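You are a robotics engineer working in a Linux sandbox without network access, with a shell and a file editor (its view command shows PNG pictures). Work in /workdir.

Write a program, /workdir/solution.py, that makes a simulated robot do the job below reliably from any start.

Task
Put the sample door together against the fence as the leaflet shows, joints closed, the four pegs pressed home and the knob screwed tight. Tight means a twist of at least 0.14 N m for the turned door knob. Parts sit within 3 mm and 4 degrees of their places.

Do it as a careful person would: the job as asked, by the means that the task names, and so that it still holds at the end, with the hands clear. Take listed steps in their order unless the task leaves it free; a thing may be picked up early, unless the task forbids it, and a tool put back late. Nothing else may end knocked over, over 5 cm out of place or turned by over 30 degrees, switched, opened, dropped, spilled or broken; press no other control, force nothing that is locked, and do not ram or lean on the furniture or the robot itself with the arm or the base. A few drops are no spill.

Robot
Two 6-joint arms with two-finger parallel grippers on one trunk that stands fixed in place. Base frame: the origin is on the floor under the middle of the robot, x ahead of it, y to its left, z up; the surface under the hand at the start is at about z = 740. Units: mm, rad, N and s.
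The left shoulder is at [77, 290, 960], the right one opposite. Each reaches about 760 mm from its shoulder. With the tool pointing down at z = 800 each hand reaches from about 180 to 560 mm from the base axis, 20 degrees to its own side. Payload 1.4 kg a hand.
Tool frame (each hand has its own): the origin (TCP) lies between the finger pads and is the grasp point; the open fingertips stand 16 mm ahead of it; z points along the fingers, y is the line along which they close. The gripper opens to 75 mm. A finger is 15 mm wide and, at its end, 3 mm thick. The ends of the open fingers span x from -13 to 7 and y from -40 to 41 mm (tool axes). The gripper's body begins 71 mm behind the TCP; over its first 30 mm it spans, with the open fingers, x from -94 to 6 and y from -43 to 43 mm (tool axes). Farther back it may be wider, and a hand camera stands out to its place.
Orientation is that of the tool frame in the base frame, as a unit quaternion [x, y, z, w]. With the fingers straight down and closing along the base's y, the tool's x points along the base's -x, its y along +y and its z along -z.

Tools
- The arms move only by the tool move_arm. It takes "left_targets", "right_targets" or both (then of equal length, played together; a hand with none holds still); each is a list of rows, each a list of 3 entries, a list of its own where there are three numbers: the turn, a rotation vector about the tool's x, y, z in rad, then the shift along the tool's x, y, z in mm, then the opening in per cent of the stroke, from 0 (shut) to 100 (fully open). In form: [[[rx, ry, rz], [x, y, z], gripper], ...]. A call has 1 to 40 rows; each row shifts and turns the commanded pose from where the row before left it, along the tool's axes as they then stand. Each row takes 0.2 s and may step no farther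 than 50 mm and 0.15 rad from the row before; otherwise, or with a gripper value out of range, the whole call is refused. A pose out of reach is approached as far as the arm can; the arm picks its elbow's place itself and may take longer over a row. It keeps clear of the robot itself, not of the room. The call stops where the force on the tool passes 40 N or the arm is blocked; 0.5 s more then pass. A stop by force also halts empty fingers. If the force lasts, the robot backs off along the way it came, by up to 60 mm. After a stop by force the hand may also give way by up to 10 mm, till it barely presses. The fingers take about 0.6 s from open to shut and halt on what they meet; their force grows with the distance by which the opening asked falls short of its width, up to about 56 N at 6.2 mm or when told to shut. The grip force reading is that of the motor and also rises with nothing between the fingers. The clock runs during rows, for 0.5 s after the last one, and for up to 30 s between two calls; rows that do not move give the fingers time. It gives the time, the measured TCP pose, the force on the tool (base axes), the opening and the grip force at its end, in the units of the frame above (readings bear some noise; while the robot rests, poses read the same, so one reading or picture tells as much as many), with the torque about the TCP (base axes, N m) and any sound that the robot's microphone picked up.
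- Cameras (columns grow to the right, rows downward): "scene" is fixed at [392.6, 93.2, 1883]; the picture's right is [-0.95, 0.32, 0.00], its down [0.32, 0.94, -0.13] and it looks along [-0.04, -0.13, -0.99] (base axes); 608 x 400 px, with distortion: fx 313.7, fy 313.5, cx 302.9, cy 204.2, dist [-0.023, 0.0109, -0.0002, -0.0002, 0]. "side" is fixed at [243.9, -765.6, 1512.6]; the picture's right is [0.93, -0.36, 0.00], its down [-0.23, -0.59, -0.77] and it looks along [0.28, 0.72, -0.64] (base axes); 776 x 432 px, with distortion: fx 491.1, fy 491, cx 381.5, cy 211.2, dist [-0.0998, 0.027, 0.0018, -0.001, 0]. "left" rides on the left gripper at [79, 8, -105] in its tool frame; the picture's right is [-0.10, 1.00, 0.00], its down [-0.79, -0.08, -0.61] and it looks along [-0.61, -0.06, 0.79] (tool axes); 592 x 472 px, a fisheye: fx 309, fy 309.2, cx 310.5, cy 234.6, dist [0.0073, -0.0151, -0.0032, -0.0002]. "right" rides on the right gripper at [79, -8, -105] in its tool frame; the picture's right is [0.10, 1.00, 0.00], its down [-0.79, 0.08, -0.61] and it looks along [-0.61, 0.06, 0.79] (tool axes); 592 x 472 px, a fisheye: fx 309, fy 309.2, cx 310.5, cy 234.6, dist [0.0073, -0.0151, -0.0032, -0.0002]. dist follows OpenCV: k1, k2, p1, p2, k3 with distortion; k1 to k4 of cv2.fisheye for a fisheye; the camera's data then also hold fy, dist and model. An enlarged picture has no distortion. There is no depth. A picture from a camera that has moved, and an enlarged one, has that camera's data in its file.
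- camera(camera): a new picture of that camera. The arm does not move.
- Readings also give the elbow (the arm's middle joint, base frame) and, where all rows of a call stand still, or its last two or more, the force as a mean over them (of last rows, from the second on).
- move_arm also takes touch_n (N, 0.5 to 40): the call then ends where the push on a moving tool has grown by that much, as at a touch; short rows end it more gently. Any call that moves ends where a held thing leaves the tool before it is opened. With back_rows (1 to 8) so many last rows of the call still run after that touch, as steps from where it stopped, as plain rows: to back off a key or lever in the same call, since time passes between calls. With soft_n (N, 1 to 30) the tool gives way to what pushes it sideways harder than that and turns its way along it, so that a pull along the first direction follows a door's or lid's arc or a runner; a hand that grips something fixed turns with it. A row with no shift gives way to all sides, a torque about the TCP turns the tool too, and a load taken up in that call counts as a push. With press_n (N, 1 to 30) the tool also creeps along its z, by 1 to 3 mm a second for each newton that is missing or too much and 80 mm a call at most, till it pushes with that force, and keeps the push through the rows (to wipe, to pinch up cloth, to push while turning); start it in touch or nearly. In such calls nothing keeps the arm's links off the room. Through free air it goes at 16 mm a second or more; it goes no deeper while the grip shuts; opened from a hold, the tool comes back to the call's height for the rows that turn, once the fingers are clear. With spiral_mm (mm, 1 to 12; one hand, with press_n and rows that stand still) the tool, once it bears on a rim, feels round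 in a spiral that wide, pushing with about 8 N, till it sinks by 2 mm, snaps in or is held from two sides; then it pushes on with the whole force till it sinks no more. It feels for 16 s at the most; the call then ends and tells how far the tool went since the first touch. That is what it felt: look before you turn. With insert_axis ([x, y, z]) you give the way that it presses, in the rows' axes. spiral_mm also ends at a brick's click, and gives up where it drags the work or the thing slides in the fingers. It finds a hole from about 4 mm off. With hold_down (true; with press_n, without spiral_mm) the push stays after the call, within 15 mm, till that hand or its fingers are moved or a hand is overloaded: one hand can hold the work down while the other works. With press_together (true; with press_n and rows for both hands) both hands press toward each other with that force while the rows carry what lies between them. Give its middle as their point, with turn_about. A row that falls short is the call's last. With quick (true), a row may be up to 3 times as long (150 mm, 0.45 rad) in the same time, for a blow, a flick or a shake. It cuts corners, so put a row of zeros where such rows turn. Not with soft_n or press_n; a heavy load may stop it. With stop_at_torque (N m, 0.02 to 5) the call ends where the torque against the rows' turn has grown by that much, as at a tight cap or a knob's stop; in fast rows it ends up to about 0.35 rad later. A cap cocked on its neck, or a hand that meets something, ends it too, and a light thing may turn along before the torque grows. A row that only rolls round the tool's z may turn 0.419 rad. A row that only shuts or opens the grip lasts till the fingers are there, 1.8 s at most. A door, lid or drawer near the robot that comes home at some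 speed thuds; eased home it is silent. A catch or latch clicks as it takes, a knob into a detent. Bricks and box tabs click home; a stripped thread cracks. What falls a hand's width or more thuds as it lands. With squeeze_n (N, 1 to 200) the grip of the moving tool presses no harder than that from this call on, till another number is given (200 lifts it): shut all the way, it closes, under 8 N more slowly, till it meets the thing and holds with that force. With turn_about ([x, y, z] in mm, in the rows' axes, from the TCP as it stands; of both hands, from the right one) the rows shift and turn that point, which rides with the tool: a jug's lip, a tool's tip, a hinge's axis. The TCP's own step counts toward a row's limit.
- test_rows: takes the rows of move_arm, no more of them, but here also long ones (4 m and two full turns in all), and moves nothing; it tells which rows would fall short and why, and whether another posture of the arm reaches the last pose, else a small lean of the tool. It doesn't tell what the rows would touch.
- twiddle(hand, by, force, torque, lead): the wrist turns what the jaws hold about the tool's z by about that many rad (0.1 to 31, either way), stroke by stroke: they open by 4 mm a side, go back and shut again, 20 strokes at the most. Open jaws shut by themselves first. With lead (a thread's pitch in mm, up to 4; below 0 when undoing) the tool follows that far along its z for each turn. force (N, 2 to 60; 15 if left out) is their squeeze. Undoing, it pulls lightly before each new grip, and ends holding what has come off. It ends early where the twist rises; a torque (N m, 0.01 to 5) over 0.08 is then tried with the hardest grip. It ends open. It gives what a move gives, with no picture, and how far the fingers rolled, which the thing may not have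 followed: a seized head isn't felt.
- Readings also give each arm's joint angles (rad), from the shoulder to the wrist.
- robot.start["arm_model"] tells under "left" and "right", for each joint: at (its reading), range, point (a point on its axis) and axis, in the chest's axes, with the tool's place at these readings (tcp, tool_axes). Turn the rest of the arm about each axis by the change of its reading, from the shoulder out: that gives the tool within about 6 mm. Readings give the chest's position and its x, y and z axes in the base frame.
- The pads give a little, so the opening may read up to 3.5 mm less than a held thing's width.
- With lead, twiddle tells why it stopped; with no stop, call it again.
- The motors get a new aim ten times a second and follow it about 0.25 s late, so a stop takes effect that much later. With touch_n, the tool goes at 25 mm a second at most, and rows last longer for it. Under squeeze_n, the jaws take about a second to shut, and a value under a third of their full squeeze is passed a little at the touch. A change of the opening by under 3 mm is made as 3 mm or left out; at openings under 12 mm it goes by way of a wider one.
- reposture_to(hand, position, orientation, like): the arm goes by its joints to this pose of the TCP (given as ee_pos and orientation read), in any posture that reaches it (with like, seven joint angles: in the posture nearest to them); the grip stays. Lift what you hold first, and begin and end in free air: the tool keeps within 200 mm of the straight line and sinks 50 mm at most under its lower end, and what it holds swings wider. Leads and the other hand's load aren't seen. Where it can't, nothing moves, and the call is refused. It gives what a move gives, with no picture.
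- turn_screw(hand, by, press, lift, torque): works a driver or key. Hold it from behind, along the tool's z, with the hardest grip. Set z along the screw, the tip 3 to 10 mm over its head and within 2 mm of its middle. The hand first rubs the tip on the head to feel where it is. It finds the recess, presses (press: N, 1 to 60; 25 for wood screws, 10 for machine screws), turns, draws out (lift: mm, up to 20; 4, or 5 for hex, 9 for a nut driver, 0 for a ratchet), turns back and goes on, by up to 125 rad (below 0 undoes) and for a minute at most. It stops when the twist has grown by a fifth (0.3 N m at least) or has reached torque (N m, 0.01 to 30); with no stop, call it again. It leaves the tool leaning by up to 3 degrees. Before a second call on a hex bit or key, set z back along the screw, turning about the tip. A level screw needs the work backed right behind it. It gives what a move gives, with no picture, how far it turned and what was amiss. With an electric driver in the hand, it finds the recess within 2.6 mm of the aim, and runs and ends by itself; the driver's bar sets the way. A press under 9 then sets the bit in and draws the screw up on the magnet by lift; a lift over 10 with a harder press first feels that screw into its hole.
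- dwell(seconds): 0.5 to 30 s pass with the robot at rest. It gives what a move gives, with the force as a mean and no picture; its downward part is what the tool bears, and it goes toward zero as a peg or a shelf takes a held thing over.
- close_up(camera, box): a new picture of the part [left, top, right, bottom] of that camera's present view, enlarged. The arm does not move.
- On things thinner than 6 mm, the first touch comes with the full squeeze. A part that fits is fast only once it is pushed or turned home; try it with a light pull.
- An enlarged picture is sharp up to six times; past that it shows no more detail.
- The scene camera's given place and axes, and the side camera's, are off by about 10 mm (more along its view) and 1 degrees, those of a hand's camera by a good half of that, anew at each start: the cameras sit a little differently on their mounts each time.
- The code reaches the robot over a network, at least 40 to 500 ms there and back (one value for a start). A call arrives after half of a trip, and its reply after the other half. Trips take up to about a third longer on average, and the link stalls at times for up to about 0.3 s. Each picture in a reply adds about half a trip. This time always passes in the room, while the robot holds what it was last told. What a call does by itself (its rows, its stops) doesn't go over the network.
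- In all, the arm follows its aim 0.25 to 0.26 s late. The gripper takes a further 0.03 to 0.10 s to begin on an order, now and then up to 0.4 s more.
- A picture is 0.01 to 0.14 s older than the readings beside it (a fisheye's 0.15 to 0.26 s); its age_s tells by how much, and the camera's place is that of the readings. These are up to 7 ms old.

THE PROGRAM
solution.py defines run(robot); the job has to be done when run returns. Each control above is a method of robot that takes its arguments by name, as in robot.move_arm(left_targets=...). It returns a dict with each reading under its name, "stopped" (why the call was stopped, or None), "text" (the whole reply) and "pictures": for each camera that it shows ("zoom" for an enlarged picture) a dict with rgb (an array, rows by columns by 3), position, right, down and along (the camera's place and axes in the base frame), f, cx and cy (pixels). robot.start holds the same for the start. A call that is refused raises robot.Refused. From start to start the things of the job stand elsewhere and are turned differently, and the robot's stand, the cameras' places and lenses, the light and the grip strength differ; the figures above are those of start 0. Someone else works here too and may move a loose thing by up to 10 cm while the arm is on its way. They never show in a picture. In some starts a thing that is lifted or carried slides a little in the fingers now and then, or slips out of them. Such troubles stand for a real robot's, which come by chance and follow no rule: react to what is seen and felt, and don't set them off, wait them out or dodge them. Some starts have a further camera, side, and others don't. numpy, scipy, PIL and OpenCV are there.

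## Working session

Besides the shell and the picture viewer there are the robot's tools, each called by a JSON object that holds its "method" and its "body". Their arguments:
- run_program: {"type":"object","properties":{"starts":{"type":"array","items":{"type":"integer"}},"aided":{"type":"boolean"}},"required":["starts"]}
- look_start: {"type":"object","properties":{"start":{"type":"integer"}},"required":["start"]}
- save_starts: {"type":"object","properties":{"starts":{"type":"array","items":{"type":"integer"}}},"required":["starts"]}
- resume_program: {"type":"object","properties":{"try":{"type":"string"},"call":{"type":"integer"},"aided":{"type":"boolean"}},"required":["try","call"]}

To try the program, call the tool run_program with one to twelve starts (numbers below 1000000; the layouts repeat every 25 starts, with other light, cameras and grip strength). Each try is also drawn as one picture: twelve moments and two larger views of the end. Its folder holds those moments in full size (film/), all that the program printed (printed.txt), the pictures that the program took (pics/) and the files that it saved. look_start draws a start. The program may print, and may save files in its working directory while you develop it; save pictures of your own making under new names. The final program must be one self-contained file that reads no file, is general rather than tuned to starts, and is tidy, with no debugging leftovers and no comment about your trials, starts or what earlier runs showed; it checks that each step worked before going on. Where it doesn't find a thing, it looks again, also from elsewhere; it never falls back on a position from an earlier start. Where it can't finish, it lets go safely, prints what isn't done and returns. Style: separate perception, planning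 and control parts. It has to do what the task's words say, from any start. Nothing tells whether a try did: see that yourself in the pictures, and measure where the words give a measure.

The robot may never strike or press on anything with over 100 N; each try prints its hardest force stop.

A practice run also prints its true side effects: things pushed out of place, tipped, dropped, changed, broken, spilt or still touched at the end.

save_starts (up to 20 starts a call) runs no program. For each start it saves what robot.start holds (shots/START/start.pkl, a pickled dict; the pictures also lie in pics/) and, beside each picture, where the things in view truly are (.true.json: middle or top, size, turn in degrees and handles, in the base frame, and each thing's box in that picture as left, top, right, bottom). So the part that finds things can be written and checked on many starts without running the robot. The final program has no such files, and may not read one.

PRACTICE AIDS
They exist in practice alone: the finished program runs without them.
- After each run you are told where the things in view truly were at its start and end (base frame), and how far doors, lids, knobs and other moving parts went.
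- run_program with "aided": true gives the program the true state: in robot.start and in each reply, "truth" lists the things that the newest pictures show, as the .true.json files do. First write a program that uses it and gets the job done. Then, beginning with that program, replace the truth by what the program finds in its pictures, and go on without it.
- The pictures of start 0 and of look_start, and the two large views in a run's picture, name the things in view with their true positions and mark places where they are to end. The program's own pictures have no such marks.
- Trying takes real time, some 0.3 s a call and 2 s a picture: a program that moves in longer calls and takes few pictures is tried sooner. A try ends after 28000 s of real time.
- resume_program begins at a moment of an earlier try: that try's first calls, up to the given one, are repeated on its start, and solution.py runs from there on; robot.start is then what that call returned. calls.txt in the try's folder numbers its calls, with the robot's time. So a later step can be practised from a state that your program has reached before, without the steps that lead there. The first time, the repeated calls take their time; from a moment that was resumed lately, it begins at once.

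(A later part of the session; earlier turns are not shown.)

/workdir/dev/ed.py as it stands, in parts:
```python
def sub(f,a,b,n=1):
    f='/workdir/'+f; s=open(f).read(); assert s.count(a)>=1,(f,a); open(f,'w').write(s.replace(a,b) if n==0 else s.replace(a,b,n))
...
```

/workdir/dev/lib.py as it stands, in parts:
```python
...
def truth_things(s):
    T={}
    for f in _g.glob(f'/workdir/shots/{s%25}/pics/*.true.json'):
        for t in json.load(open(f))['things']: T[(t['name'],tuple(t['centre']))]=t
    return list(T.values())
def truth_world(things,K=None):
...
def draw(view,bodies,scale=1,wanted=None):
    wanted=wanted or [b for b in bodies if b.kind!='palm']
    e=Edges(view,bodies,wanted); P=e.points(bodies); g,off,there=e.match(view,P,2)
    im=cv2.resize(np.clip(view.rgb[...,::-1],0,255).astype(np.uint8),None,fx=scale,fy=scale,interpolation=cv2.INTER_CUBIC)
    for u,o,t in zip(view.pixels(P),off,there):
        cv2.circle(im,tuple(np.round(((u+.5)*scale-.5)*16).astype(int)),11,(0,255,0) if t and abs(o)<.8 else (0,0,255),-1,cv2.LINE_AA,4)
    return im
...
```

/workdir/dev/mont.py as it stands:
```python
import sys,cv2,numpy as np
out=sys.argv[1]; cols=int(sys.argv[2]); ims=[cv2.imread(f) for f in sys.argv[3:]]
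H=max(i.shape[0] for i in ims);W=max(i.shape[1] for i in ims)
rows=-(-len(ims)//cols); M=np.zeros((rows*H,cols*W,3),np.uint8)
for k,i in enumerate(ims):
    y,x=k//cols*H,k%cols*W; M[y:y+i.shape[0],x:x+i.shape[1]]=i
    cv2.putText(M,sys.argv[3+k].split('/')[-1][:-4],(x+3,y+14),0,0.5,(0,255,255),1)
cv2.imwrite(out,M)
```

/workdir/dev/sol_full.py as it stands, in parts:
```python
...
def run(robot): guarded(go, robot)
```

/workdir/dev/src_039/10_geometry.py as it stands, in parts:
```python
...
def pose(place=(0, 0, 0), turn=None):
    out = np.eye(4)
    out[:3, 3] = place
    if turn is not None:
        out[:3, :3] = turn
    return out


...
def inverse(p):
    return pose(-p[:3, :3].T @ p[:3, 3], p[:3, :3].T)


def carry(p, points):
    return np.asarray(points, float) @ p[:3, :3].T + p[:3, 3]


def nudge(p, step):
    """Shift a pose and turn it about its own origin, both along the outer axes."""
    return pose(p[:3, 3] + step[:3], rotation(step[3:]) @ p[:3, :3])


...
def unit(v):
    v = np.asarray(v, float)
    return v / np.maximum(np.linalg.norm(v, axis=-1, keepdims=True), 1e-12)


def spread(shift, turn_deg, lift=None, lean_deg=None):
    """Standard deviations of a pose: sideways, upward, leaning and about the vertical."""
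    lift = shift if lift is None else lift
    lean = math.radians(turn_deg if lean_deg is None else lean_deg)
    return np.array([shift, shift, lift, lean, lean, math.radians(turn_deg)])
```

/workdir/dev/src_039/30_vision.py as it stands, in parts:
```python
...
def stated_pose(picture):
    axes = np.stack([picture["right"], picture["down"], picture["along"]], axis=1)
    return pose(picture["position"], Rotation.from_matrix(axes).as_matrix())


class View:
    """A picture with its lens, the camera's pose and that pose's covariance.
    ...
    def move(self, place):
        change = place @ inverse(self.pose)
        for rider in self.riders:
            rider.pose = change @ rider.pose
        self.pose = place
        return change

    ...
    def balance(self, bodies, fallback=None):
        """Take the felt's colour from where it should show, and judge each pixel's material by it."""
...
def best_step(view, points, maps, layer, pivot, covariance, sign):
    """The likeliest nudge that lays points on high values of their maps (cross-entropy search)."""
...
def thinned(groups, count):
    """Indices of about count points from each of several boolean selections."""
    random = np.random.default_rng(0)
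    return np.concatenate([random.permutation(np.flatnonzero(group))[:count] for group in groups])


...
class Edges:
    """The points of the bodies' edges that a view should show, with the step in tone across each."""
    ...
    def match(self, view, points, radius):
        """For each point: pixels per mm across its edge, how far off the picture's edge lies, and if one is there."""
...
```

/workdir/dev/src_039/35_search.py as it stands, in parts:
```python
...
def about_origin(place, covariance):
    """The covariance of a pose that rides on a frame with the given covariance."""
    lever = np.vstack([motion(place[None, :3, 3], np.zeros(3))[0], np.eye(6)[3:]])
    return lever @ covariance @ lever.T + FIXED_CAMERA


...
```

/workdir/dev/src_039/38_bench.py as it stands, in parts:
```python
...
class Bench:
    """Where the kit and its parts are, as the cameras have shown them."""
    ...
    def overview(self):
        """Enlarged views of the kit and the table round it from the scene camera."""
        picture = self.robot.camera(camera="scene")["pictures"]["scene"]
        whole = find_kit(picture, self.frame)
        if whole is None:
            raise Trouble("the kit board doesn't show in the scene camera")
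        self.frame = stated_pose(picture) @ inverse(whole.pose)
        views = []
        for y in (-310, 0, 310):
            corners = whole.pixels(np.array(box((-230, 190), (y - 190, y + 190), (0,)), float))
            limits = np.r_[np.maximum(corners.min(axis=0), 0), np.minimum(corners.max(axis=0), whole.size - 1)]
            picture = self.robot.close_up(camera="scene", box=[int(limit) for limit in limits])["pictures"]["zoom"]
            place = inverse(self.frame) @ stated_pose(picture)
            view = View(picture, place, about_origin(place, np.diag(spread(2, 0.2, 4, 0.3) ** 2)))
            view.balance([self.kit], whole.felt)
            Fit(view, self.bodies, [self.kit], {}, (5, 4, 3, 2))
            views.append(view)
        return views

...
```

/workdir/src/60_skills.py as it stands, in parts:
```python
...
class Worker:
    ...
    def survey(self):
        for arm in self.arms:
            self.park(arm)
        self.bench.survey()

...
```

```bash
cd /workdir && ls runs/041_start315/pics | head -12; python3 dev/mont.py /tmp/m.jpg 2 runs/041_start315/v001.jpg runs/041_start315/v003.jpg runs/041_start315/v013.jpg runs/041_start315/v021.jpg; cat src/35_search.py; cat dev/lib.py
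```

```text
000_left.json
000_left.png
000_right.json
000_right.png
000_scene.json
000_scene.png
000_side.json
000_side.png
004_scene.json
004_scene.png
005_zoom.json
005_zoom.png

# ----------------------------------------------------------------------------
# Perception: finding things
# ----------------------------------------------------------------------------

LOOSE_PARTS = {"grooved stile": 1, "tongued stile": 1, "rail": 2, "board": 4, "knob": 1, "peg": 4}
SEARCH_HALF = KIT_HALF + (130, 150)
FOUND = 0.4
PLAIN = 0.6
RESTING_LEANS = {"peg": (0, 90), "knob": (0, 74, 90, 180)}


def level_doubt(shift, turn_deg):
    """The doubt of a thing that is known to stand squarely on something level."""
    return spread(shift, turn_deg, 0.05, 0.03)


def is_level(body):
    return body.doubt[3] < 0.01


def ground(bodies, points):
    """The height of whatever lies highest at these places."""
    sky = np.array([0, 0, 5e4])
    rays = unit(points.reshape(-1, 3) * (1, 1, 0) - sky)
    reach = cast(bodies, sky, rays)[0]
    return np.maximum(sky[2] + reach * rays[:, 2], -KIT_HEIGHT).reshape(points.shape[:-1])


def resting(kind, x, y, yaw, bodies):
    """How a flat part with its middle over (x, y) would lie on the kit, the table and these bodies."""
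    shape = SHAPES[kind]
    sole = shape.corners[shape.corners[:, 2] < 0.1]
    xs, ys = (np.linspace(low, high, int((high - low) / 6) + 2) for low, high in zip(sole.min(0)[:2], sole.max(0)[:2]))
    sole = np.array(box(xs, ys, (0,))) - (0, 0, THICKNESS / 2)
    rolls, pitches = np.radians(np.arange(-39, 40, 3)), np.radians(np.arange(-12, 12.1, 1.5))
    leans = [(a, b, 0) for a in rolls for b in pitches] if len(xs) > len(ys) else [(b, a, 0) for a in rolls for b in pitches]
    turns = rotation((0, 0, yaw)) @ rotation(leans)
    points = np.einsum("kij,nj->kni", turns, sole) + (x, y, 0)
    heights = (ground(bodies, points) - points[..., 2]).max(axis=1)
    best = np.argmin(heights + np.linalg.norm(leans, axis=1))
    place = pose((x, y, heights[best]), turns[best]) @ pose((0, 0, -THICKNESS / 2))
    near_edge = abs(np.max(np.abs((x, y)) - KIT_HALF)) < 6
    sure = lean_of(place) < 0.01 and not near_edge
    return Body(kind, place, level_doubt(3, 2) if sure else spread(4, 3, 4, 9))


def bring_to_rest(body, eye, bodies):
    """A picture hardly tells how far off a part is. One that leans is moved along the line of sight till it touches."""
    sight = body.middle - eye
    for _ in range(0 if is_level(body) else 2):
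        points = carry(body.pose, body.shape.points)
        heights = points[:, 2] - ground(bodies, points)
        clear = min(heights[points[:, 2].argmin()], np.percentile(heights, 5))
        body.pose = shifted(body.pose, *(sight / -sight[2] * np.clip(clear, -4, 4)))


def leaning_over(kind, lean):
    """The pose of a round part that rests on the mat with its middle over the origin and its top toward +x."""
    body = Body(kind, pose(turn=rotation((0, lean, 0))) @ pose(-SHAPES[kind].middle))
    return shifted(body.pose, z=-body.bottom)


def postures(kind, eye, spot, bodies):
    """The ways in which a round part may stand or lie if an eye sees its middle toward a spot. Upright comes first."""
    options = []
    for lean in np.radians(RESTING_LEANS[kind]):
        lying = math.sin(lean) > 0.5
        place, middle = leaning_over(kind, lean), spot
        for _ in range(2):
            floor = float(ground(bodies, middle))
            height = floor + carry(place, SHAPES[kind].middle)[2]
            middle = eye + (spot - eye) * (eye[2] - height) / (eye[2] - spot[2])
        options += [Body(kind, flat(*middle[:2], yaw, floor) @ place, level_doubt(3, 12 if lying else 0.01))
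                    for yaw in np.radians(np.arange(0, 360, 30) if lying else [0])]
    return options


def plan_view(views, bodies, material, height, cell):
    """A map from above of where the views show a material that none of the bodies accounts for."""
    xs, ys = (np.arange(-half, half, cell) for half in SEARCH_HALF)
    points = np.stack(np.meshgrid(xs, ys, [height], indexing="ij"), axis=-1).reshape(-1, 3)
    total, count = np.zeros(len(points)), np.full(len(points), 1e-6)
    for view in views:
        pixels = view.pixels(points)
        shown = np.flatnonzero(view.shows(pixels))
        belief = sample(view.belief[material], pixels[shown])
        likely = belief > 0.1
        eye = view.pose[:3, 3]
        met = cast(bodies + view.riders, eye, unit(points[shown[likely]] - eye))[2]
        belief[likely] *= ~np.isin(met, (material, BLACK))
        total[shown] += belief
        count[shown] += 1
    return (total / count).reshape(len(xs), len(ys)).astype(np.float32)


def stencil(shape, place, cell, border):
    """Weights that take the mean over a shape's outline from above, less the mean of a border round it."""
    half = int((np.linalg.norm(shape.high - shape.low) / 2 + border) / cell) + 2
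    inside = np.zeros((2 * half + 1,) * 2, np.uint8)
    for solid in shape.solids:
        corners = (carry(place, solid.corners)[:, 1::-1] / cell + half) * 16
        cv2.fillConvexPoly(inside, cv2.convexHull(corners.round().astype(np.int32)), 1, shift=4)
    away = cv2.distanceTransform(1 - inside, cv2.DIST_L2, 3) * cell
    rim = (away > 0.3 * border) & (away <= border)
    return (inside / inside.sum() - rim / rim.sum()).astype(np.float32)


def peaks(chart, cell, shape, lying, yaws, border, count):
    """The best places (score, x, y, yaw) for a shape on a map."""
    scores = np.array([cv2.filter2D(chart, -1, stencil(shape, flat(0, 0, yaw) @ lying, cell, border),
                                    borderType=cv2.BORDER_CONSTANT) for yaw in yaws])
    best = scores.max(axis=0)
    found = []
    for _ in range(count):
        i, j = np.unravel_index(best.argmax(), best.shape)
        found.append((best[i, j], i * cell - SEARCH_HALF[0], j * cell - SEARCH_HALF[1], yaws[scores[:, i, j].argmax()]))
        cv2.circle(best, (int(j), int(i)), int(25 / cell), -1.0, -1)
    return found


def find_kit(picture, guess):
    """A view of the kit from a fixed camera, found from a guess of the kit's pose in the base frame."""
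    kit = Body("kit", np.eye(4))
    view = View(picture, inverse(guess) @ stated_pose(picture), np.diag(spread(20, 1.0) ** 2))
    view.balance([kit])
    chart = sum(plan_view([view], [], material, 0, 5) for material in (FELT, PINE, CEDAR))
    score, x, y, yaw = peaks(chart, 5, kit.shape, np.eye(4), np.radians(np.arange(-20, 21, 2)), 25, 1)[0]
    view.move(inverse(flat(x, y, yaw)) @ view.pose)
    view.balance([kit])
    view.covariance = about_origin(view.pose, np.diag(spread(6, 1.0, 12, 1.0) ** 2))
    Fit(view, [kit], [kit], {}, (5, 4, 3, 2))
    return view if score > 0.3 else None


def about_origin(place, covariance):
    """The covariance of a pose that rides on a frame with the given covariance."""
    lever = np.vstack([motion(place[None, :3, 3], np.zeros(3))[0], np.eye(6)[3:]])
    return lever @ covariance @ lever.T + FIXED_CAMERA


def examine(view, bodies, body):
    """Fit one body to a view whose camera is known. Tells how well it fits, from 0 to 1, and its edges' evidence."""
    everything = bodies + view.riders + [body] * (body not in bodies)
    fit = fit_alone(view, everything, body, body.pose)
    return fit.shares[body] * math.sqrt(standing_out(view, everything, body) or 0.0), fit.evidence[body]


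def clearest(views, point):
    return min(views, key=lambda view: np.max(np.abs(view.pixels(point) / view.size - 0.5)))


def reversed_body(body):
    """A flat part turned end for end in its place."""
    return Body(body.kind, body.pose @ flat(0, 0, math.pi), body.doubt)


def at_the_edge(x, y):
    """Which way is outward, for a flat part that may lean on the kit's edge; zero elsewhere."""
    return np.sign((x, y)) * (np.abs(np.abs((x, y)) - KIT_HALF - 12) < 24)


def layings(kind, x, y, yaw, bodies):
    """The ways in which a flat part may lie about a place: either way round, over the kit's edge or on other parts."""
    outward = at_the_edge(x, y)
    options = [resting(kind, *((x, y) + shift * outward), yaw, bodies[:1])
               for shift in (0, 5, -5, -10)[:4 if outward.any() else 1]]
    if any(overlap(options[0], other) for other in bodies[1:]):
        options.append(resting(kind, x, y, yaw, bodies))
    return options + [reversed_body(option) for option in options]


def guesses(views, bodies, kind, count):
    """Poses in which a missing thing may lie, by the outline of its colour."""
    shape = SHAPES[kind]
    material = shape.solids[0].material
    yaws = np.radians(np.arange(0, 180, 5))
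    if kind in FLAT_PARTS:
        chart = plan_view(views, bodies, material, THICKNESS - 4, 2.5)
        for score, x, y, yaw in peaks(chart, 2.5, shape, np.eye(4), yaws, 12, count):
            if score > 0.25:
                yield layings(kind, x, y, yaw, bodies)
        return
    chart = plan_view(views, bodies, material, shape.high[0], 1.5)
    for score, x, y, _ in peaks(chart, 1.5, shape, leaning_over(kind, math.pi / 2), yaws[::3], 8, count):
        if score > 0.2:
            spot = np.array([x, y, shape.high[0]])
            yield postures(kind, clearest(views, spot).pose[:3, 3], spot, bodies)


def likeliest(view, bodies, options):
    """The score and the body of the option that a view bears out best. A round part that plainly stands does so."""
    rated = []
    for body in options:
        rated.append((*examine(view, bodies, body), body))
        if body.kind in ROUND_PARTS and not body.has_fallen and rated[-1][0] > PLAIN:
            return rated[-1][0], body
    least = 0.75 * max(score for score, _, _ in rated)
    score, _, body = max((rating for rating in rated if rating[0] >= least),
                         key=lambda rating: rating[1] * (1 if is_level(rating[2]) else 0.9))
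    bring_to_rest(body, view.pose[:3, 3], bodies)
    return score, body


def overlap(body, other):
    """Whether two bodies claim the same room."""
    if np.linalg.norm(body.middle - other.middle) < 6:
        return True
    core = body.middle + 0.6 * (carry(body.pose, body.shape.points) - body.middle)
    return depth_in(other, core).max() > 2


def search(views, bodies, kind, missing, ruled_out=()):
    """Find up to so many things of a kind that the bodies don't account for, but none where one was seen by mistake."""
    rated = [likeliest(clearest(views, options[0].middle), bodies, options)
             for options in guesses(views, bodies, kind, missing + 2 + len(ruled_out))
             if all(other.kind != kind or np.linalg.norm(other.middle - options[0].middle) > 20 for other in ruled_out)]
    found = []
    for score, body in sorted(rated, key=lambda pair: -pair[0]):
        if score > FOUND and not any(overlap(body, other) for other in found):
            found.append(body)
    return found[:missing]
"""dev: load all src files into one namespace"""
import glob as _g
for _f in sorted(_g.glob('/workdir/src/*.py')): exec(compile(open(_f).read(),_f,'exec'))
import pickle,json,sys,time
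np.set_printoptions(precision=2,suppress=True,linewidth=200)
KINDS={'tongued stile':'tongued stile','grooved stile':'grooved stile','tenoned rail':'rail','tongued board':'board','walnut peg':'peg','turned door knob':'knob'}
def truth_things(s):
    T={}
    for f in _g.glob(f'/workdir/shots/{s%25}/pics/*.true.json'):
        for t in json.load(open(f))['things']: T[(t['name'],tuple(t['centre']))]=t
    return list(T.values())
def truth_world(things,K=None):
    if K is None:
        k=[t for t in things if 'kit' in t['name']][0]['centre']; K=flat(k[0],k[1],0,757)
    B=[Body('kit',np.eye(4))]
    for t in things:
        if t['name'] not in KINDS: continue
        kind=KINDS[t['name']]; sh=SHAPES[kind]; c=carry(inverse(K),t['centre'])
        yaw=np.radians(t['yaw']+(-90 if kind=='tongued stile' else 90)); R=rotation((0,0,yaw))
        if t['tilt']>2: R=rotation((0,-np.radians(t['tilt']),0))@R
        P=pose(c-R@sh.middle,R)
        if t['tilt']<=2: P[2,3]=t['foot_top_z'][0]-757
        B.append(Body(kind,P))
    return K,B
def start_of(s): return pickle.load(open(f'/workdir/shots/{s}/start.pkl','rb'))
def draw(view,bodies,scale=1,wanted=None):
    wanted=wanted or [b for b in bodies if b.kind!='palm']
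    e=Edges(view,bodies,wanted); P=e.points(bodies); g,off,there=e.match(view,P,2)
    im=cv2.resize(np.clip(view.rgb[...,::-1],0,255).astype(np.uint8),None,fx=scale,fy=scale,interpolation=cv2.INTER_CUBIC)
    for u,o,t in zip(view.pixels(P),off,there):
        cv2.circle(im,tuple(np.round(((u+.5)*scale-.5)*16).astype(int)),11,(0,255,0) if t and abs(o)<.8 else (0,0,255),-1,cv2.LINE_AA,4)
    return im
def tool_of(st,h): return pose(st[h+'_ee_pos'],Rotation.from_quat(st[h+'_orientation']).as_matrix())
def classes(v):
    col={PINE:(150,230,240),CEDAR:(40,60,230),WALNUT:(200,0,200),FELT:(200,120,0),BLACK:(0,0,0),STEEL:(128,128,128),UNKNOWN:(128,128,128),TABLE:(255,255,255),DESK_MAT:(0,120,0)}
    return sum(v.belief[m][...,None]*np.array(c) for m,c in col.items()).clip(0,255).astype(np.uint8)
```

View /tmp/m.jpg

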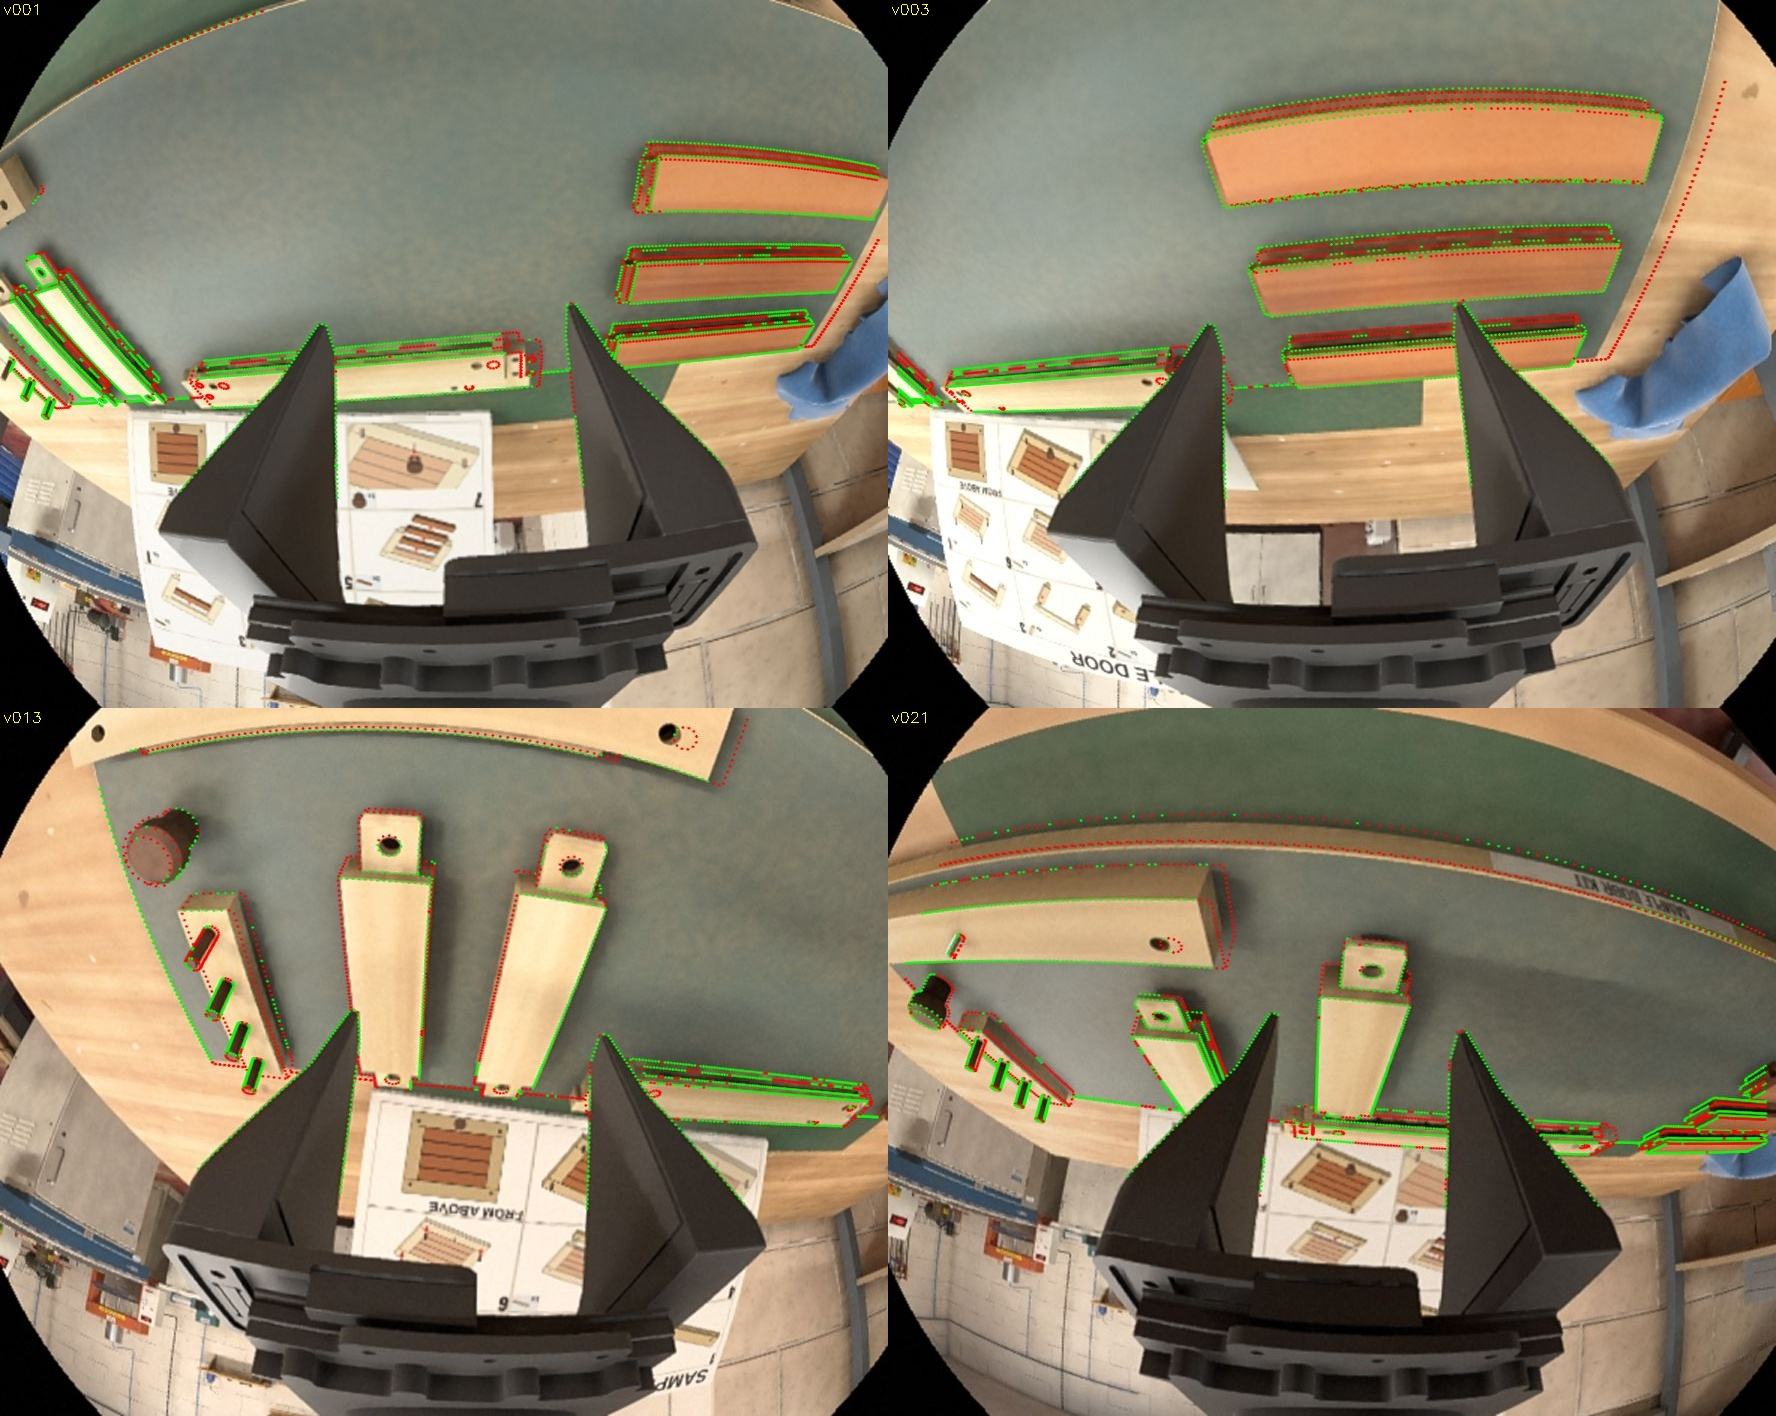

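```bash
cd /workdir && ls dev; ls runs/041_start315/pics | sed -n 9,20p; cat runs/041_start315/pics/005_zoom.json; echo; cat runs/041_start315/pics/004_scene.json; ls runs | grep -E "^0(3[1-9]|4)" | tr '\n' ' '; nproc; head -8 runs/041_start315/calls.txt | cut -c1-150
```

```text
__pycache__
bundle.py
cases.py
core0.py
crop.py
devlog.py
doorhist.py
ed.py
exp_press.py
explib.py
finger.py
finger2.py
harness.py
jumps.py
kin.py
lagdata.py
lagfit.py
lib.py
mont.py
ortho.py
plan_test.py
plot.py
show.sh
sol_full.py
src_039
t1.py
t2.py
t3.py
t4.py
t5.py
t6.py
t7.py
t_fallen.py
t_hand.py
t_peg.py
t_rev.py
t_search.py
004_scene.json
004_scene.png
005_zoom.json
005_zoom.png
006_zoom.json
006_zoom.png
007_zoom.json
007_zoom.png
010_left.json
010_left.png
013_left.json
013_left.png
{"position": [158.6, 353.5, 2156.1], "right": [-0.7937, -0.6083, 0.0], "down": [-0.5668, 0.7396, -0.3628], "along": [0.2207, -0.2879, -0.9319], "f": 1216.4, "cx": 196.8, "cy": 299.7, "age_s": 0.094}
{"position": [158.6, 353.5, 2156.1], "right": [-0.7937, -0.6083, 0.0], "down": [-0.5668, 0.7396, -0.3628], "along": [0.2207, -0.2879, -0.9319], "f": 526.0, "cx": 302.9, "cy": 204.2, "fy": 525.6, "dist": [-0.023, 0.0109, -0.0002, -0.0002, 0], "model": "radial", "age_s": 0.083}031_start0 031_start11 031_start12 031_start15 031_start3 031_start8 032_start9 033_start11 034_start11 035_start11 036_start11 037_start101 037_start102 037_start103 037_start104 037_start105 037_start106 037_start108 037_start112 037_start113 037_start115 037_start119 037_start123 038_start123 039_start104 039_start108 039_start112 039_start207 039_start210 039_start216 039_start217 039_start218 039_start220 039_start221 039_start222 039_start224 040_start217 041_start207 041_start210 041_start220 041_start221 041_start224 041_start301 041_start305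 041_start308 041_start312 041_start315 041_start319 041_start323 2
1 5.1 s move_arm
2 8.6 s move_arm
3 8.6 s camera
4 9.0 s close_up
5 9.3 s close_up
6 9.5 s close_up
7 32.9 s move_arm
8 33.0 s camera
```

```bash
cd /workdir && cat > dev/t_survey.py <<'EOF'
"""replay the first survey of recorded runs; print errors against the layout's truth"""
import sys; sys.path.insert(0,'/workdir/dev')
from lib import *
import glob,re,multiprocessing as mp
def load(f):
    d=json.load(open(f[:-4]+'.json')); d['rgb']=cv2.imread(f)[...,::-1].copy(); return d
class Fake:
    def __init__(s,run):
        fs=sorted(glob.glob(f'/workdir/runs/{run}/pics/*.png'))
        s.scene=[f for f in fs if f.endswith('scene.png') and '000_' not in f]; s.zoom=[f for f in fs if f.endswith('zoom.png')]
    def camera(s,camera): return {'pictures':{'scene':load(s.scene.pop(0))}}
    def close_up(s,camera,box): return {'pictures':{'zoom':load(s.zoom.pop(0))}}
def one(run):
    s=int(run.split('start')[1]); K,B=truth_world(truth_things(s))
    b=Bench(Fake(run)); keep=[]; ov=b.overview
    b.overview=lambda:keep.extend(ov()) or keep
    t=time.time()
    try: b.survey()
    except Exception as e: return f'{run} {e!r}'
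    errs=[]
    for p in b.parts:
        c=[t for t in B if t.kind==p.kind]
        if p.kind=='peg' or not c: continue
        q=min(c,key=lambda t:np.linalg.norm(t.middle-p.middle)); errs.append((p.kind[:2],q.middle-p.middle,p.middle))
    E=np.array([e[1] for e in errs]); med=np.median(E,axis=0); w=errs[np.abs(E[:,:2]).max(axis=1).argmax()]
    if len(sys.argv)>1: cv2.imwrite(f'/tmp/sv_{run}.jpg',np.hstack([cv2.resize(draw(v,b.bodies,1.5),None,fx=1,fy=1)[:900] if False else cv2.copyMakeBorder(im:=draw(v,b.bodies,1.3),0,800-im.shape[0],0,4,0) for v in keep]))
    return f'{run:13s} n{len(b.parts)} med {med[:2].round(1)} worst {w[0]} {w[1][:2].round(1)} z{w[2][2]:.0f} f{keep[0].focus[0]:.0f} {time.time()-t:.0f}s'
if __name__=='__main__':
    runs=sys.argv[1:] or [r for r in sorted(d.split('/')[-1] for d in glob.glob('/workdir/runs/0*')) if r[:3] in('031','037','039','041') or int(r[:3])>41]
    with mp.Pool(2) as p:
        for l in p.imap(one,runs): print(l,flush=True)
EOF
OMP_NUM_THREADS=1 timeout 570 python3 dev/t_survey.py
```

```text
031_start0    n13 med [0.1 0.2] worst to [ 1.4 -0.7] z15 f960 17s
031_start11   n13 med [ 0.9 -0.6] worst bo [ 1.6 -0.5] z9 f951 16s
031_start12   n13 med [ 0.7 -0.7] worst to [ 1.6 -2.4] z16 f929 18s
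031_start15   n13 med [-0.1  0. ] worst to [1.3 0.5] z15 f1196 18s
031_start3    n13 med [ 0.7 -0.6] worst ra [ 0.5 -1.5] z9 f1175 18s
031_start8    n13 med [-0.2 -0.8] worst bo [ 0.1 -1.4] z8 f948 18s
037_start101  n13 med [-0.6 -0.2] worst bo [-0.8  7.4] z2 f1170 18s
037_start102  n13 med [0.3 0. ] worst ra [1.1 0. ] z9 f906 20s
037_start103  n13 med [ 0.8 -0.1] worst bo [ 1.7 -0.1] z9 f915 19s
037_start104  n13 med [ 1.  -0.7] worst ra [ 1.6 -0.4] z9 f713 15s
037_start105  n13 med [ 0.1 -0.4] worst to [ 1.5 -1.2] z15 f884 18s
037_start106  n13 med [-0.4 -0.1] worst bo [-1.3 -0.3] z9 f972 16s
037_start108  n13 med [-0.1  0.2] worst kn [-0.9  1.1] z14 f973 17s
037_start112  n12 med [-0.4 -0.1] worst kn [-1.1  1.1] z14 f944 16s
037_start113  n13 med [ 0.5 -0.1] worst gr [-1.9 -1. ] z9 f940 19s
037_start115  n13 med [ 0.5 -0.2] worst to [ 1.6 -0.4] z15 f1006 17s
037_start119  n13 med [-0.3  0. ] worst kn [-1.1  1.1] z14 f944 17s
037_start123  n13 med [-0.9 -1. ] worst bo [-2.  -1.6] z6 f1202 17s
039_start104  n13 med [ 1.  -0.8] worst ra [ 1.5 -0.4] z9 f713 16s
039_start108  n13 med [-0.1  0.2] worst kn [-0.9  1.1] z14 f973 17s
039_start112  n12 med [-0.4 -0.1] worst kn [-1.1  1.1] z14 f944 16s
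039_start207  n13 med [-0.4  1.7] worst bo [-0.4  6.4] z9 f940 17s
039_start210  n13 med [-0.4  0. ] worst kn [-0.5  1.1] z14 f1268 16s
039_start216  n13 med [-0.5 -0.8] worst bo [-0.1 -1.4] z9 f1231 22s
039_start217  n13 med [ 0.7 -0.3] worst to [1.6 0.7] z15 f732 16s
039_start218  n13 med [ 0.4 -1.1] worst to [ 1.4 -2.7] z15 f920 16s
039_start220  n13 med [-0.5 -0.6] worst kn [-1.3  1. ] z14 f1245 16s
039_start221  n13 med [-0.3 -0.2] worst bo [ 0.  -1.1] z9 f1186 16s
039_start222  n13 med [0.9 0.4] worst bo [2.  0.8] z9 f927 18s
039_start224  n13 med [ 0.5 -0.4] worst to [ 1.6 -0.6] z15 f935 17s
041_start207  n13 med [-0.3  6.6] worst bo [-0.1 11.1] z9 f940 19s
041_start210  n13 med [-0.5  0. ] worst kn [-0.6  1.1] z14 f1268 17s
041_start220  n13 med [-0.5 -0.6] worst kn [-1.3  1. ] z14 f1245 17s
041_start221  n13 med [-0.3 -0.2] worst bo [ 0.  -1.1] z9 f1186 17s
041_start224  n13 med [ 0.4 -0.4] worst to [ 1.6 -0.5] z15 f935 17s
041_start301  n13 med [ 0.4 -0.5] worst to [ 1.6 -0.8] z15 f932 19s
041_start305  n13 med [ 0.1 -0.1] worst to [1.5 0.8] z15 f733 20s
041_start308  n13 med [-0.2 -0.2] worst kn [-1.1  0.9] z14 f999 19s
041_start312  n12 med [ 0.5 -0.3] worst bo [ 1.5 -0.3] z9 f928 17s
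041_start315  n13 med [-0.1  7.8] worst bo [-0.1 16.4] z9 f1216 18s
041_start319  n13 med [0.8 0. ] worst bo [ 1.4 -0.5] z9 f944 18s
041_start323  n13 med [-0.4 -0.6] worst gr [-1.1 -1.8] z9 f799 17s
```

```bash
cd /workdir && OMP_NUM_THREADS=1 python3 dev/t_survey.py 041_start315 041_start207 && python3 dev/mont.py /tmp/m.jpg 1 /tmp/sv_041_start315.jpg /tmp/sv_041_start207.jpg
```

```text
041_start315  n13 med [-0.1  7.8] worst bo [-0.1 16.4] z9 f1216 17s
041_start207  n13 med [-0.3  6.6] worst bo [-0.1 11.1] z9 f940 17s
```

View /tmp/m.jpg

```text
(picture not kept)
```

```bash
cd /workdir && cat dev/ed.py && cp -r src dev/src_041 && python3 - <<'EOF'
import sys; sys.path.insert(0,'dev')
from ed import *
sub('src/35_search.py','''    view.covariance = about_origin(view.pose, np.diag(spread(6, 1.0, 12, 1.0) ** 2))
    Fit(view, [kit], [kit], {}, (5, 4, 3, 2))
    return view if score > 0.3 else None
''','''    view.covariance = about_origin(view.pose, np.diag(spread(6, 1.0, 12, 1.0) ** 2))
    place_by_felt(view)
    Fit(view, [kit], [kit], {}, (2.5, 2, 2, 2))
    return view if score > 0.3 else None


def place_by_felt(view):
    """Move a fixed camera till the felt's colour ends at the kit's outline. An edge alone may be that of a shadow."""
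    points = np.array(box(*(np.arange(-half - 18, half + 19, 5) for half in KIT_HALF), (0,)))
    beyond = (np.abs(points[:, :2]) - KIT_HALF).max(axis=1)
    at_end = np.abs(points[:, 1]) > KIT_HALF[1] - 18
    chosen = thinned([(beyond > -18) & at_end, (beyond > -18) & ~at_end], 500)
    maps = [view.belief[FELT], 1 - view.belief[FELT]]
    step = best_step(view, points[chosen], maps, (beyond[chosen] > 0).astype(int), view.pose[:3, 3], view.covariance, -1)
    view.move(nudge(view.pose, step))
''')
EOF
cat > dev/t_kit.py <<'EOF'
"""how well find_kit + zoom fits place the kit: distance of the grooved stile's holes / whole-vs-zoom shift"""
import sys; sys.path.insert(0,'/workdir/dev')
from t_survey import *
def one(run):
    b=Bench(Fake(run)); vs=b.overview(); out=f'{run:13s}'
    for v,y in zip(vs,(-430,0,430)):
        pic=None; P=np.array([[0,y,0.]])
        e=Edges(v,[b.kit],[b.kit]); pts=e.points([b.kit]); g,off,there=e.match(v,pts,2)
        cross=np.abs(e.across[:,1])>0.6; met=there&(np.abs(off)<.8)
        out+=f' | {met[cross].mean():.2f}/{cross.sum()} {met[~cross].mean():.2f}'
    f=Fake(run)
    for v,y,z in zip(vs,(-430,0,430),f.zoom):
        F=stated_pose(load(z))@inverse(v.pose); 
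        ray=unit(carry(F,(0,y,0))-load(z)['position']); p0=np.array(load(z)['position']); loc=carry(inverse(b.frame),[p0,p0+ray]); d=loc[1]-loc[0]; hit=loc[0]-d*loc[0,2]/d[2]
        out+=f' ({hit[0]:.1f},{hit[1]-y:.1f})'
    return out
if __name__=='__main__':
    runs=sys.argv[1:] or [r for r in sorted(d.split('/')[-1] for d in glob.glob('/workdir/runs/0*')) if r[:3] in('031','037','039','041') or int(r[:3])>41]
    with mp.Pool(2) as p:
        for l in p.imap(one,runs): print(l,flush=True)
EOF
OMP_NUM_THREADS=1 timeout 570 python3 dev/t_kit.py
```

```text
def sub(f,a,b,n=1):
    f='/workdir/'+f; s=open(f).read(); assert s.count(a)>=1,(f,a); open(f,'w').write(s.replace(a,b) if n==0 else s.replace(a,b,n))
def between(f,a,b,new):
    f='/workdir/'+f; s=open(f).read(); i=s.index(a); j=s.index(b,i) if b else len(s); open(f,'w').write(s[:i]+new+s[j:])
031_start0    | 0.74/290 0.88 | 0.55/77 0.68 | 0.88/181 0.81 (-0.1,1.6) (0.5,1.0) (-0.8,1.8)
031_start11   | 0.74/298 0.64 | 0.66/203 0.58 | 0.89/199 0.65 (-1.8,-0.5) (-0.9,-0.2) (-1.7,0.1)
031_start12   | 0.74/298 0.58 | 0.68/210 0.38 | 0.81/184 0.42 (-0.7,-0.5) (-1.5,0.3) (-2.7,0.1)
031_start15   | 0.68/302 0.50 | 0.69/191 0.53 | 0.97/258 0.65 (-1.7,0.2) (-0.4,1.0) (-0.7,0.9)
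031_start3    | 0.69/298 0.39 | 0.58/166 0.41 | 0.84/256 0.49 (-0.6,0.2) (1.0,1.6) (1.3,0.5)
031_start8    | 0.73/302 0.58 | 0.71/199 0.50 | 0.96/202 0.68 (-2.4,0.1) (-1.7,-0.2) (-2.8,0.8)
037_start101  | 0.69/302 0.49 | 0.74/256 0.50 | 0.95/263 0.52 (-0.1,-0.6) (-0.2,0.3) (-0.5,0.4)
037_start102  | 0.75/302 0.44 | 0.72/190 0.46 | 0.94/177 0.66 (-3.1,-0.0) (-1.4,0.7) (-2.1,1.1)
037_start103  | 0.76/295 0.47 | 0.64/211 0.42 | 0.83/184 0.55 (-2.5,-0.7) (-1.3,-0.2) (-2.5,0.4)
037_start104  | 0.85/327 0.60 | 0.64/164 0.57 | 0.76/191 0.59 (1.6,-1.2) (1.2,-3.7) (-0.5,-2.0)
037_start105  | 0.83/324 0.67 | 0.58/83 0.55 | 0.89/190 0.53 (0.2,-1.3) (1.4,-0.6) (0.9,-1.6)
037_start106  | 0.70/302 0.53 | 0.68/158 0.49 | 0.96/228 0.66 (-2.1,0.2) (-0.9,0.7) (-2.6,1.0)
037_start108  | 0.76/298 0.57 | 0.64/206 0.56 | 0.92/185 0.56 (-2.5,-0.5) (-1.8,-0.0) (-2.9,0.1)
037_start112  | 0.70/298 0.51 | 0.69/229 0.60 | 0.79/185 0.64 (-3.2,-0.4) (-2.2,0.1) (-2.5,0.4)
037_start113  | 0.77/295 0.50 | 0.59/174 0.52 | 0.80/184 0.55 (-0.8,-0.6) (-0.3,-1.4) (-1.4,-0.2)
037_start115  | 0.70/299 0.63 | 0.53/133 0.57 | 0.85/197 0.62 (-1.3,-0.7) (-0.8,-0.8) (-1.8,-0.0)
037_start119  | 0.70/305 0.50 | 0.73/231 0.51 | 0.88/185 0.58 (-3.3,-0.4) (-2.3,0.4) (-2.5,0.6)
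037_start123  | 0.62/302 0.57 | 0.59/210 0.60 | 0.81/257 0.58 (-2.2,0.1) (-0.4,1.2) (-0.1,1.2)
039_start104  | 0.86/327 0.60 | 0.64/164 0.57 | 0.76/191 0.58 (1.6,-1.2) (1.2,-3.6) (-0.6,-2.0)
039_start108  | 0.76/298 0.57 | 0.64/206 0.56 | 0.92/185 0.56 (-2.5,-0.5) (-1.8,0.0) (-2.9,0.2)
039_start112  | 0.71/298 0.51 | 0.69/229 0.60 | 0.79/185 0.64 (-3.2,-0.4) (-2.2,0.2) (-2.5,0.4)
039_start207  | 0.65/302 0.50 | 0.69/199 0.43 | 0.93/255 0.49 (-2.5,0.1) (-1.1,1.1) (-2.9,1.2)
039_start210  | 0.60/305 0.53 | 0.62/226 0.62 | 0.94/263 0.67 (0.5,-0.4) (0.1,-0.4) (-1.0,0.6)
039_start216  | 0.68/302 0.43 | 0.63/251 0.49 | 0.85/257 0.56 (-0.9,0.1) (0.3,0.7) (-0.3,0.8)
039_start217  | 0.96/326 0.72 | 0.55/122 0.63 | 0.90/191 0.61 (-0.1,-1.4) (0.8,-1.9) (0.2,-2.3)
039_start218  | 0.70/302 0.48 | 0.64/255 0.41 | 0.75/187 0.53 (-2.2,-0.2) (0.8,1.0) (-0.8,0.2)
039_start220  | 0.76/298 0.52 | 0.64/209 0.52 | 0.93/261 0.51 (-2.5,-0.7) (-1.4,0.0) (-2.4,0.2)
039_start221  | 0.77/299 0.64 | 0.74/77 0.64 | 0.89/184 0.65 (-2.2,-1.1) (-1.3,-0.4) (-2.2,-1.0)
039_start222  | 0.64/302 0.61 | 0.64/254 0.52 | 0.91/183 0.56 (-1.6,-0.2) (-0.8,-0.1) (-2.0,0.8)
039_start224  | 0.69/298 0.47 | 0.71/77 0.38 | 0.70/184 0.41 (-1.1,-0.8) (-2.4,-0.2) (-2.6,-0.2)
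041_start207  | 0.65/302 0.50 | 0.68/199 0.43 | 0.93/255 0.49 (-2.5,0.1) (-1.1,1.1) (-2.9,1.2)
041_start210  | 0.60/305 0.53 | 0.63/226 0.62 | 0.93/263 0.67 (0.5,-0.4) (0.1,-0.4) (-1.0,0.5)
041_start220  | 0.76/298 0.52 | 0.65/209 0.52 | 0.93/261 0.51 (-2.4,-0.7) (-1.3,-0.0) (-2.2,0.2)
041_start221  | 0.76/299 0.64 | 0.74/77 0.64 | 0.89/184 0.65 (-2.2,-1.1) (-1.3,-0.4) (-2.3,-1.0)
041_start224  | 0.69/298 0.47 | 0.73/77 0.38 | 0.70/184 0.41 (-1.1,-0.8) (-2.3,-0.2) (-2.6,-0.2)
041_start301  | 0.74/295 0.66 | 0.67/209 0.57 | 0.92/184 0.63 (-1.3,-0.7) (-1.3,-0.0) (-2.7,0.3)
041_start305  | 0.94/323 0.66 | 0.62/80 0.53 | 0.90/188 0.52 (0.1,-1.5) (1.6,-1.6) (1.1,-1.9)
041_start308  | 0.78/298 0.54 | 0.62/160 0.52 | 0.92/184 0.56 (-2.2,-0.7) (-1.2,-0.2) (-1.8,-0.1)
041_start312  | 0.68/305 0.50 | 0.52/132 0.54 | 0.84/256 0.66 (-0.4,0.6) (0.4,1.7) (-0.7,0.9)
041_start315  | 0.62/311 0.56 | 0.70/128 0.60 | 0.96/251 0.71 (-2.6,0.2) (-2.2,1.0) (-3.6,1.7)
041_start319  | 0.73/302 0.56 | 0.73/254 0.53 | 0.97/259 0.70 (-3.7,-0.0) (-1.7,0.3) (-1.6,0.9)
041_start323  | 0.68/289 0.64 | 0.31/198 0.62 | 0.75/188 0.66 (1.4,-0.0) (2.0,-1.7) (2.1,0.4)
```

```bash
cd /workdir && python3 - <<'EOF'
import sys; sys.path.insert(0,'dev')
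from ed import *
sub('src/38_bench.py','''            view = View(picture, place, about_origin(place, np.diag(spread(2, 0.2, 4, 0.3) ** 2)))
            view.balance([self.kit], whole.felt)
            Fit(view, self.bodies, [self.kit], {}, (5, 4, 3, 2))
''','''            doubt = spread(2, 0.2, 4, 0.3) * (1, 1 if y else 0.1, 1, 1, 1, 1)
            view = View(picture, place, about_origin(place, np.diag(doubt ** 2)))
            view.balance([self.kit], whole.felt)
            Fit(view, self.bodies, [self.kit], {}, (5, 4, 3, 2))
''')
EOF
OMP_NUM_THREADS=1 timeout 570 python3 dev/t_survey.py | awk '{print $1,$2,$4,$5,$6,$7,$8,$9,$10,$11,$12}' | column -c 200
```

```text
bash: column: command not found
```

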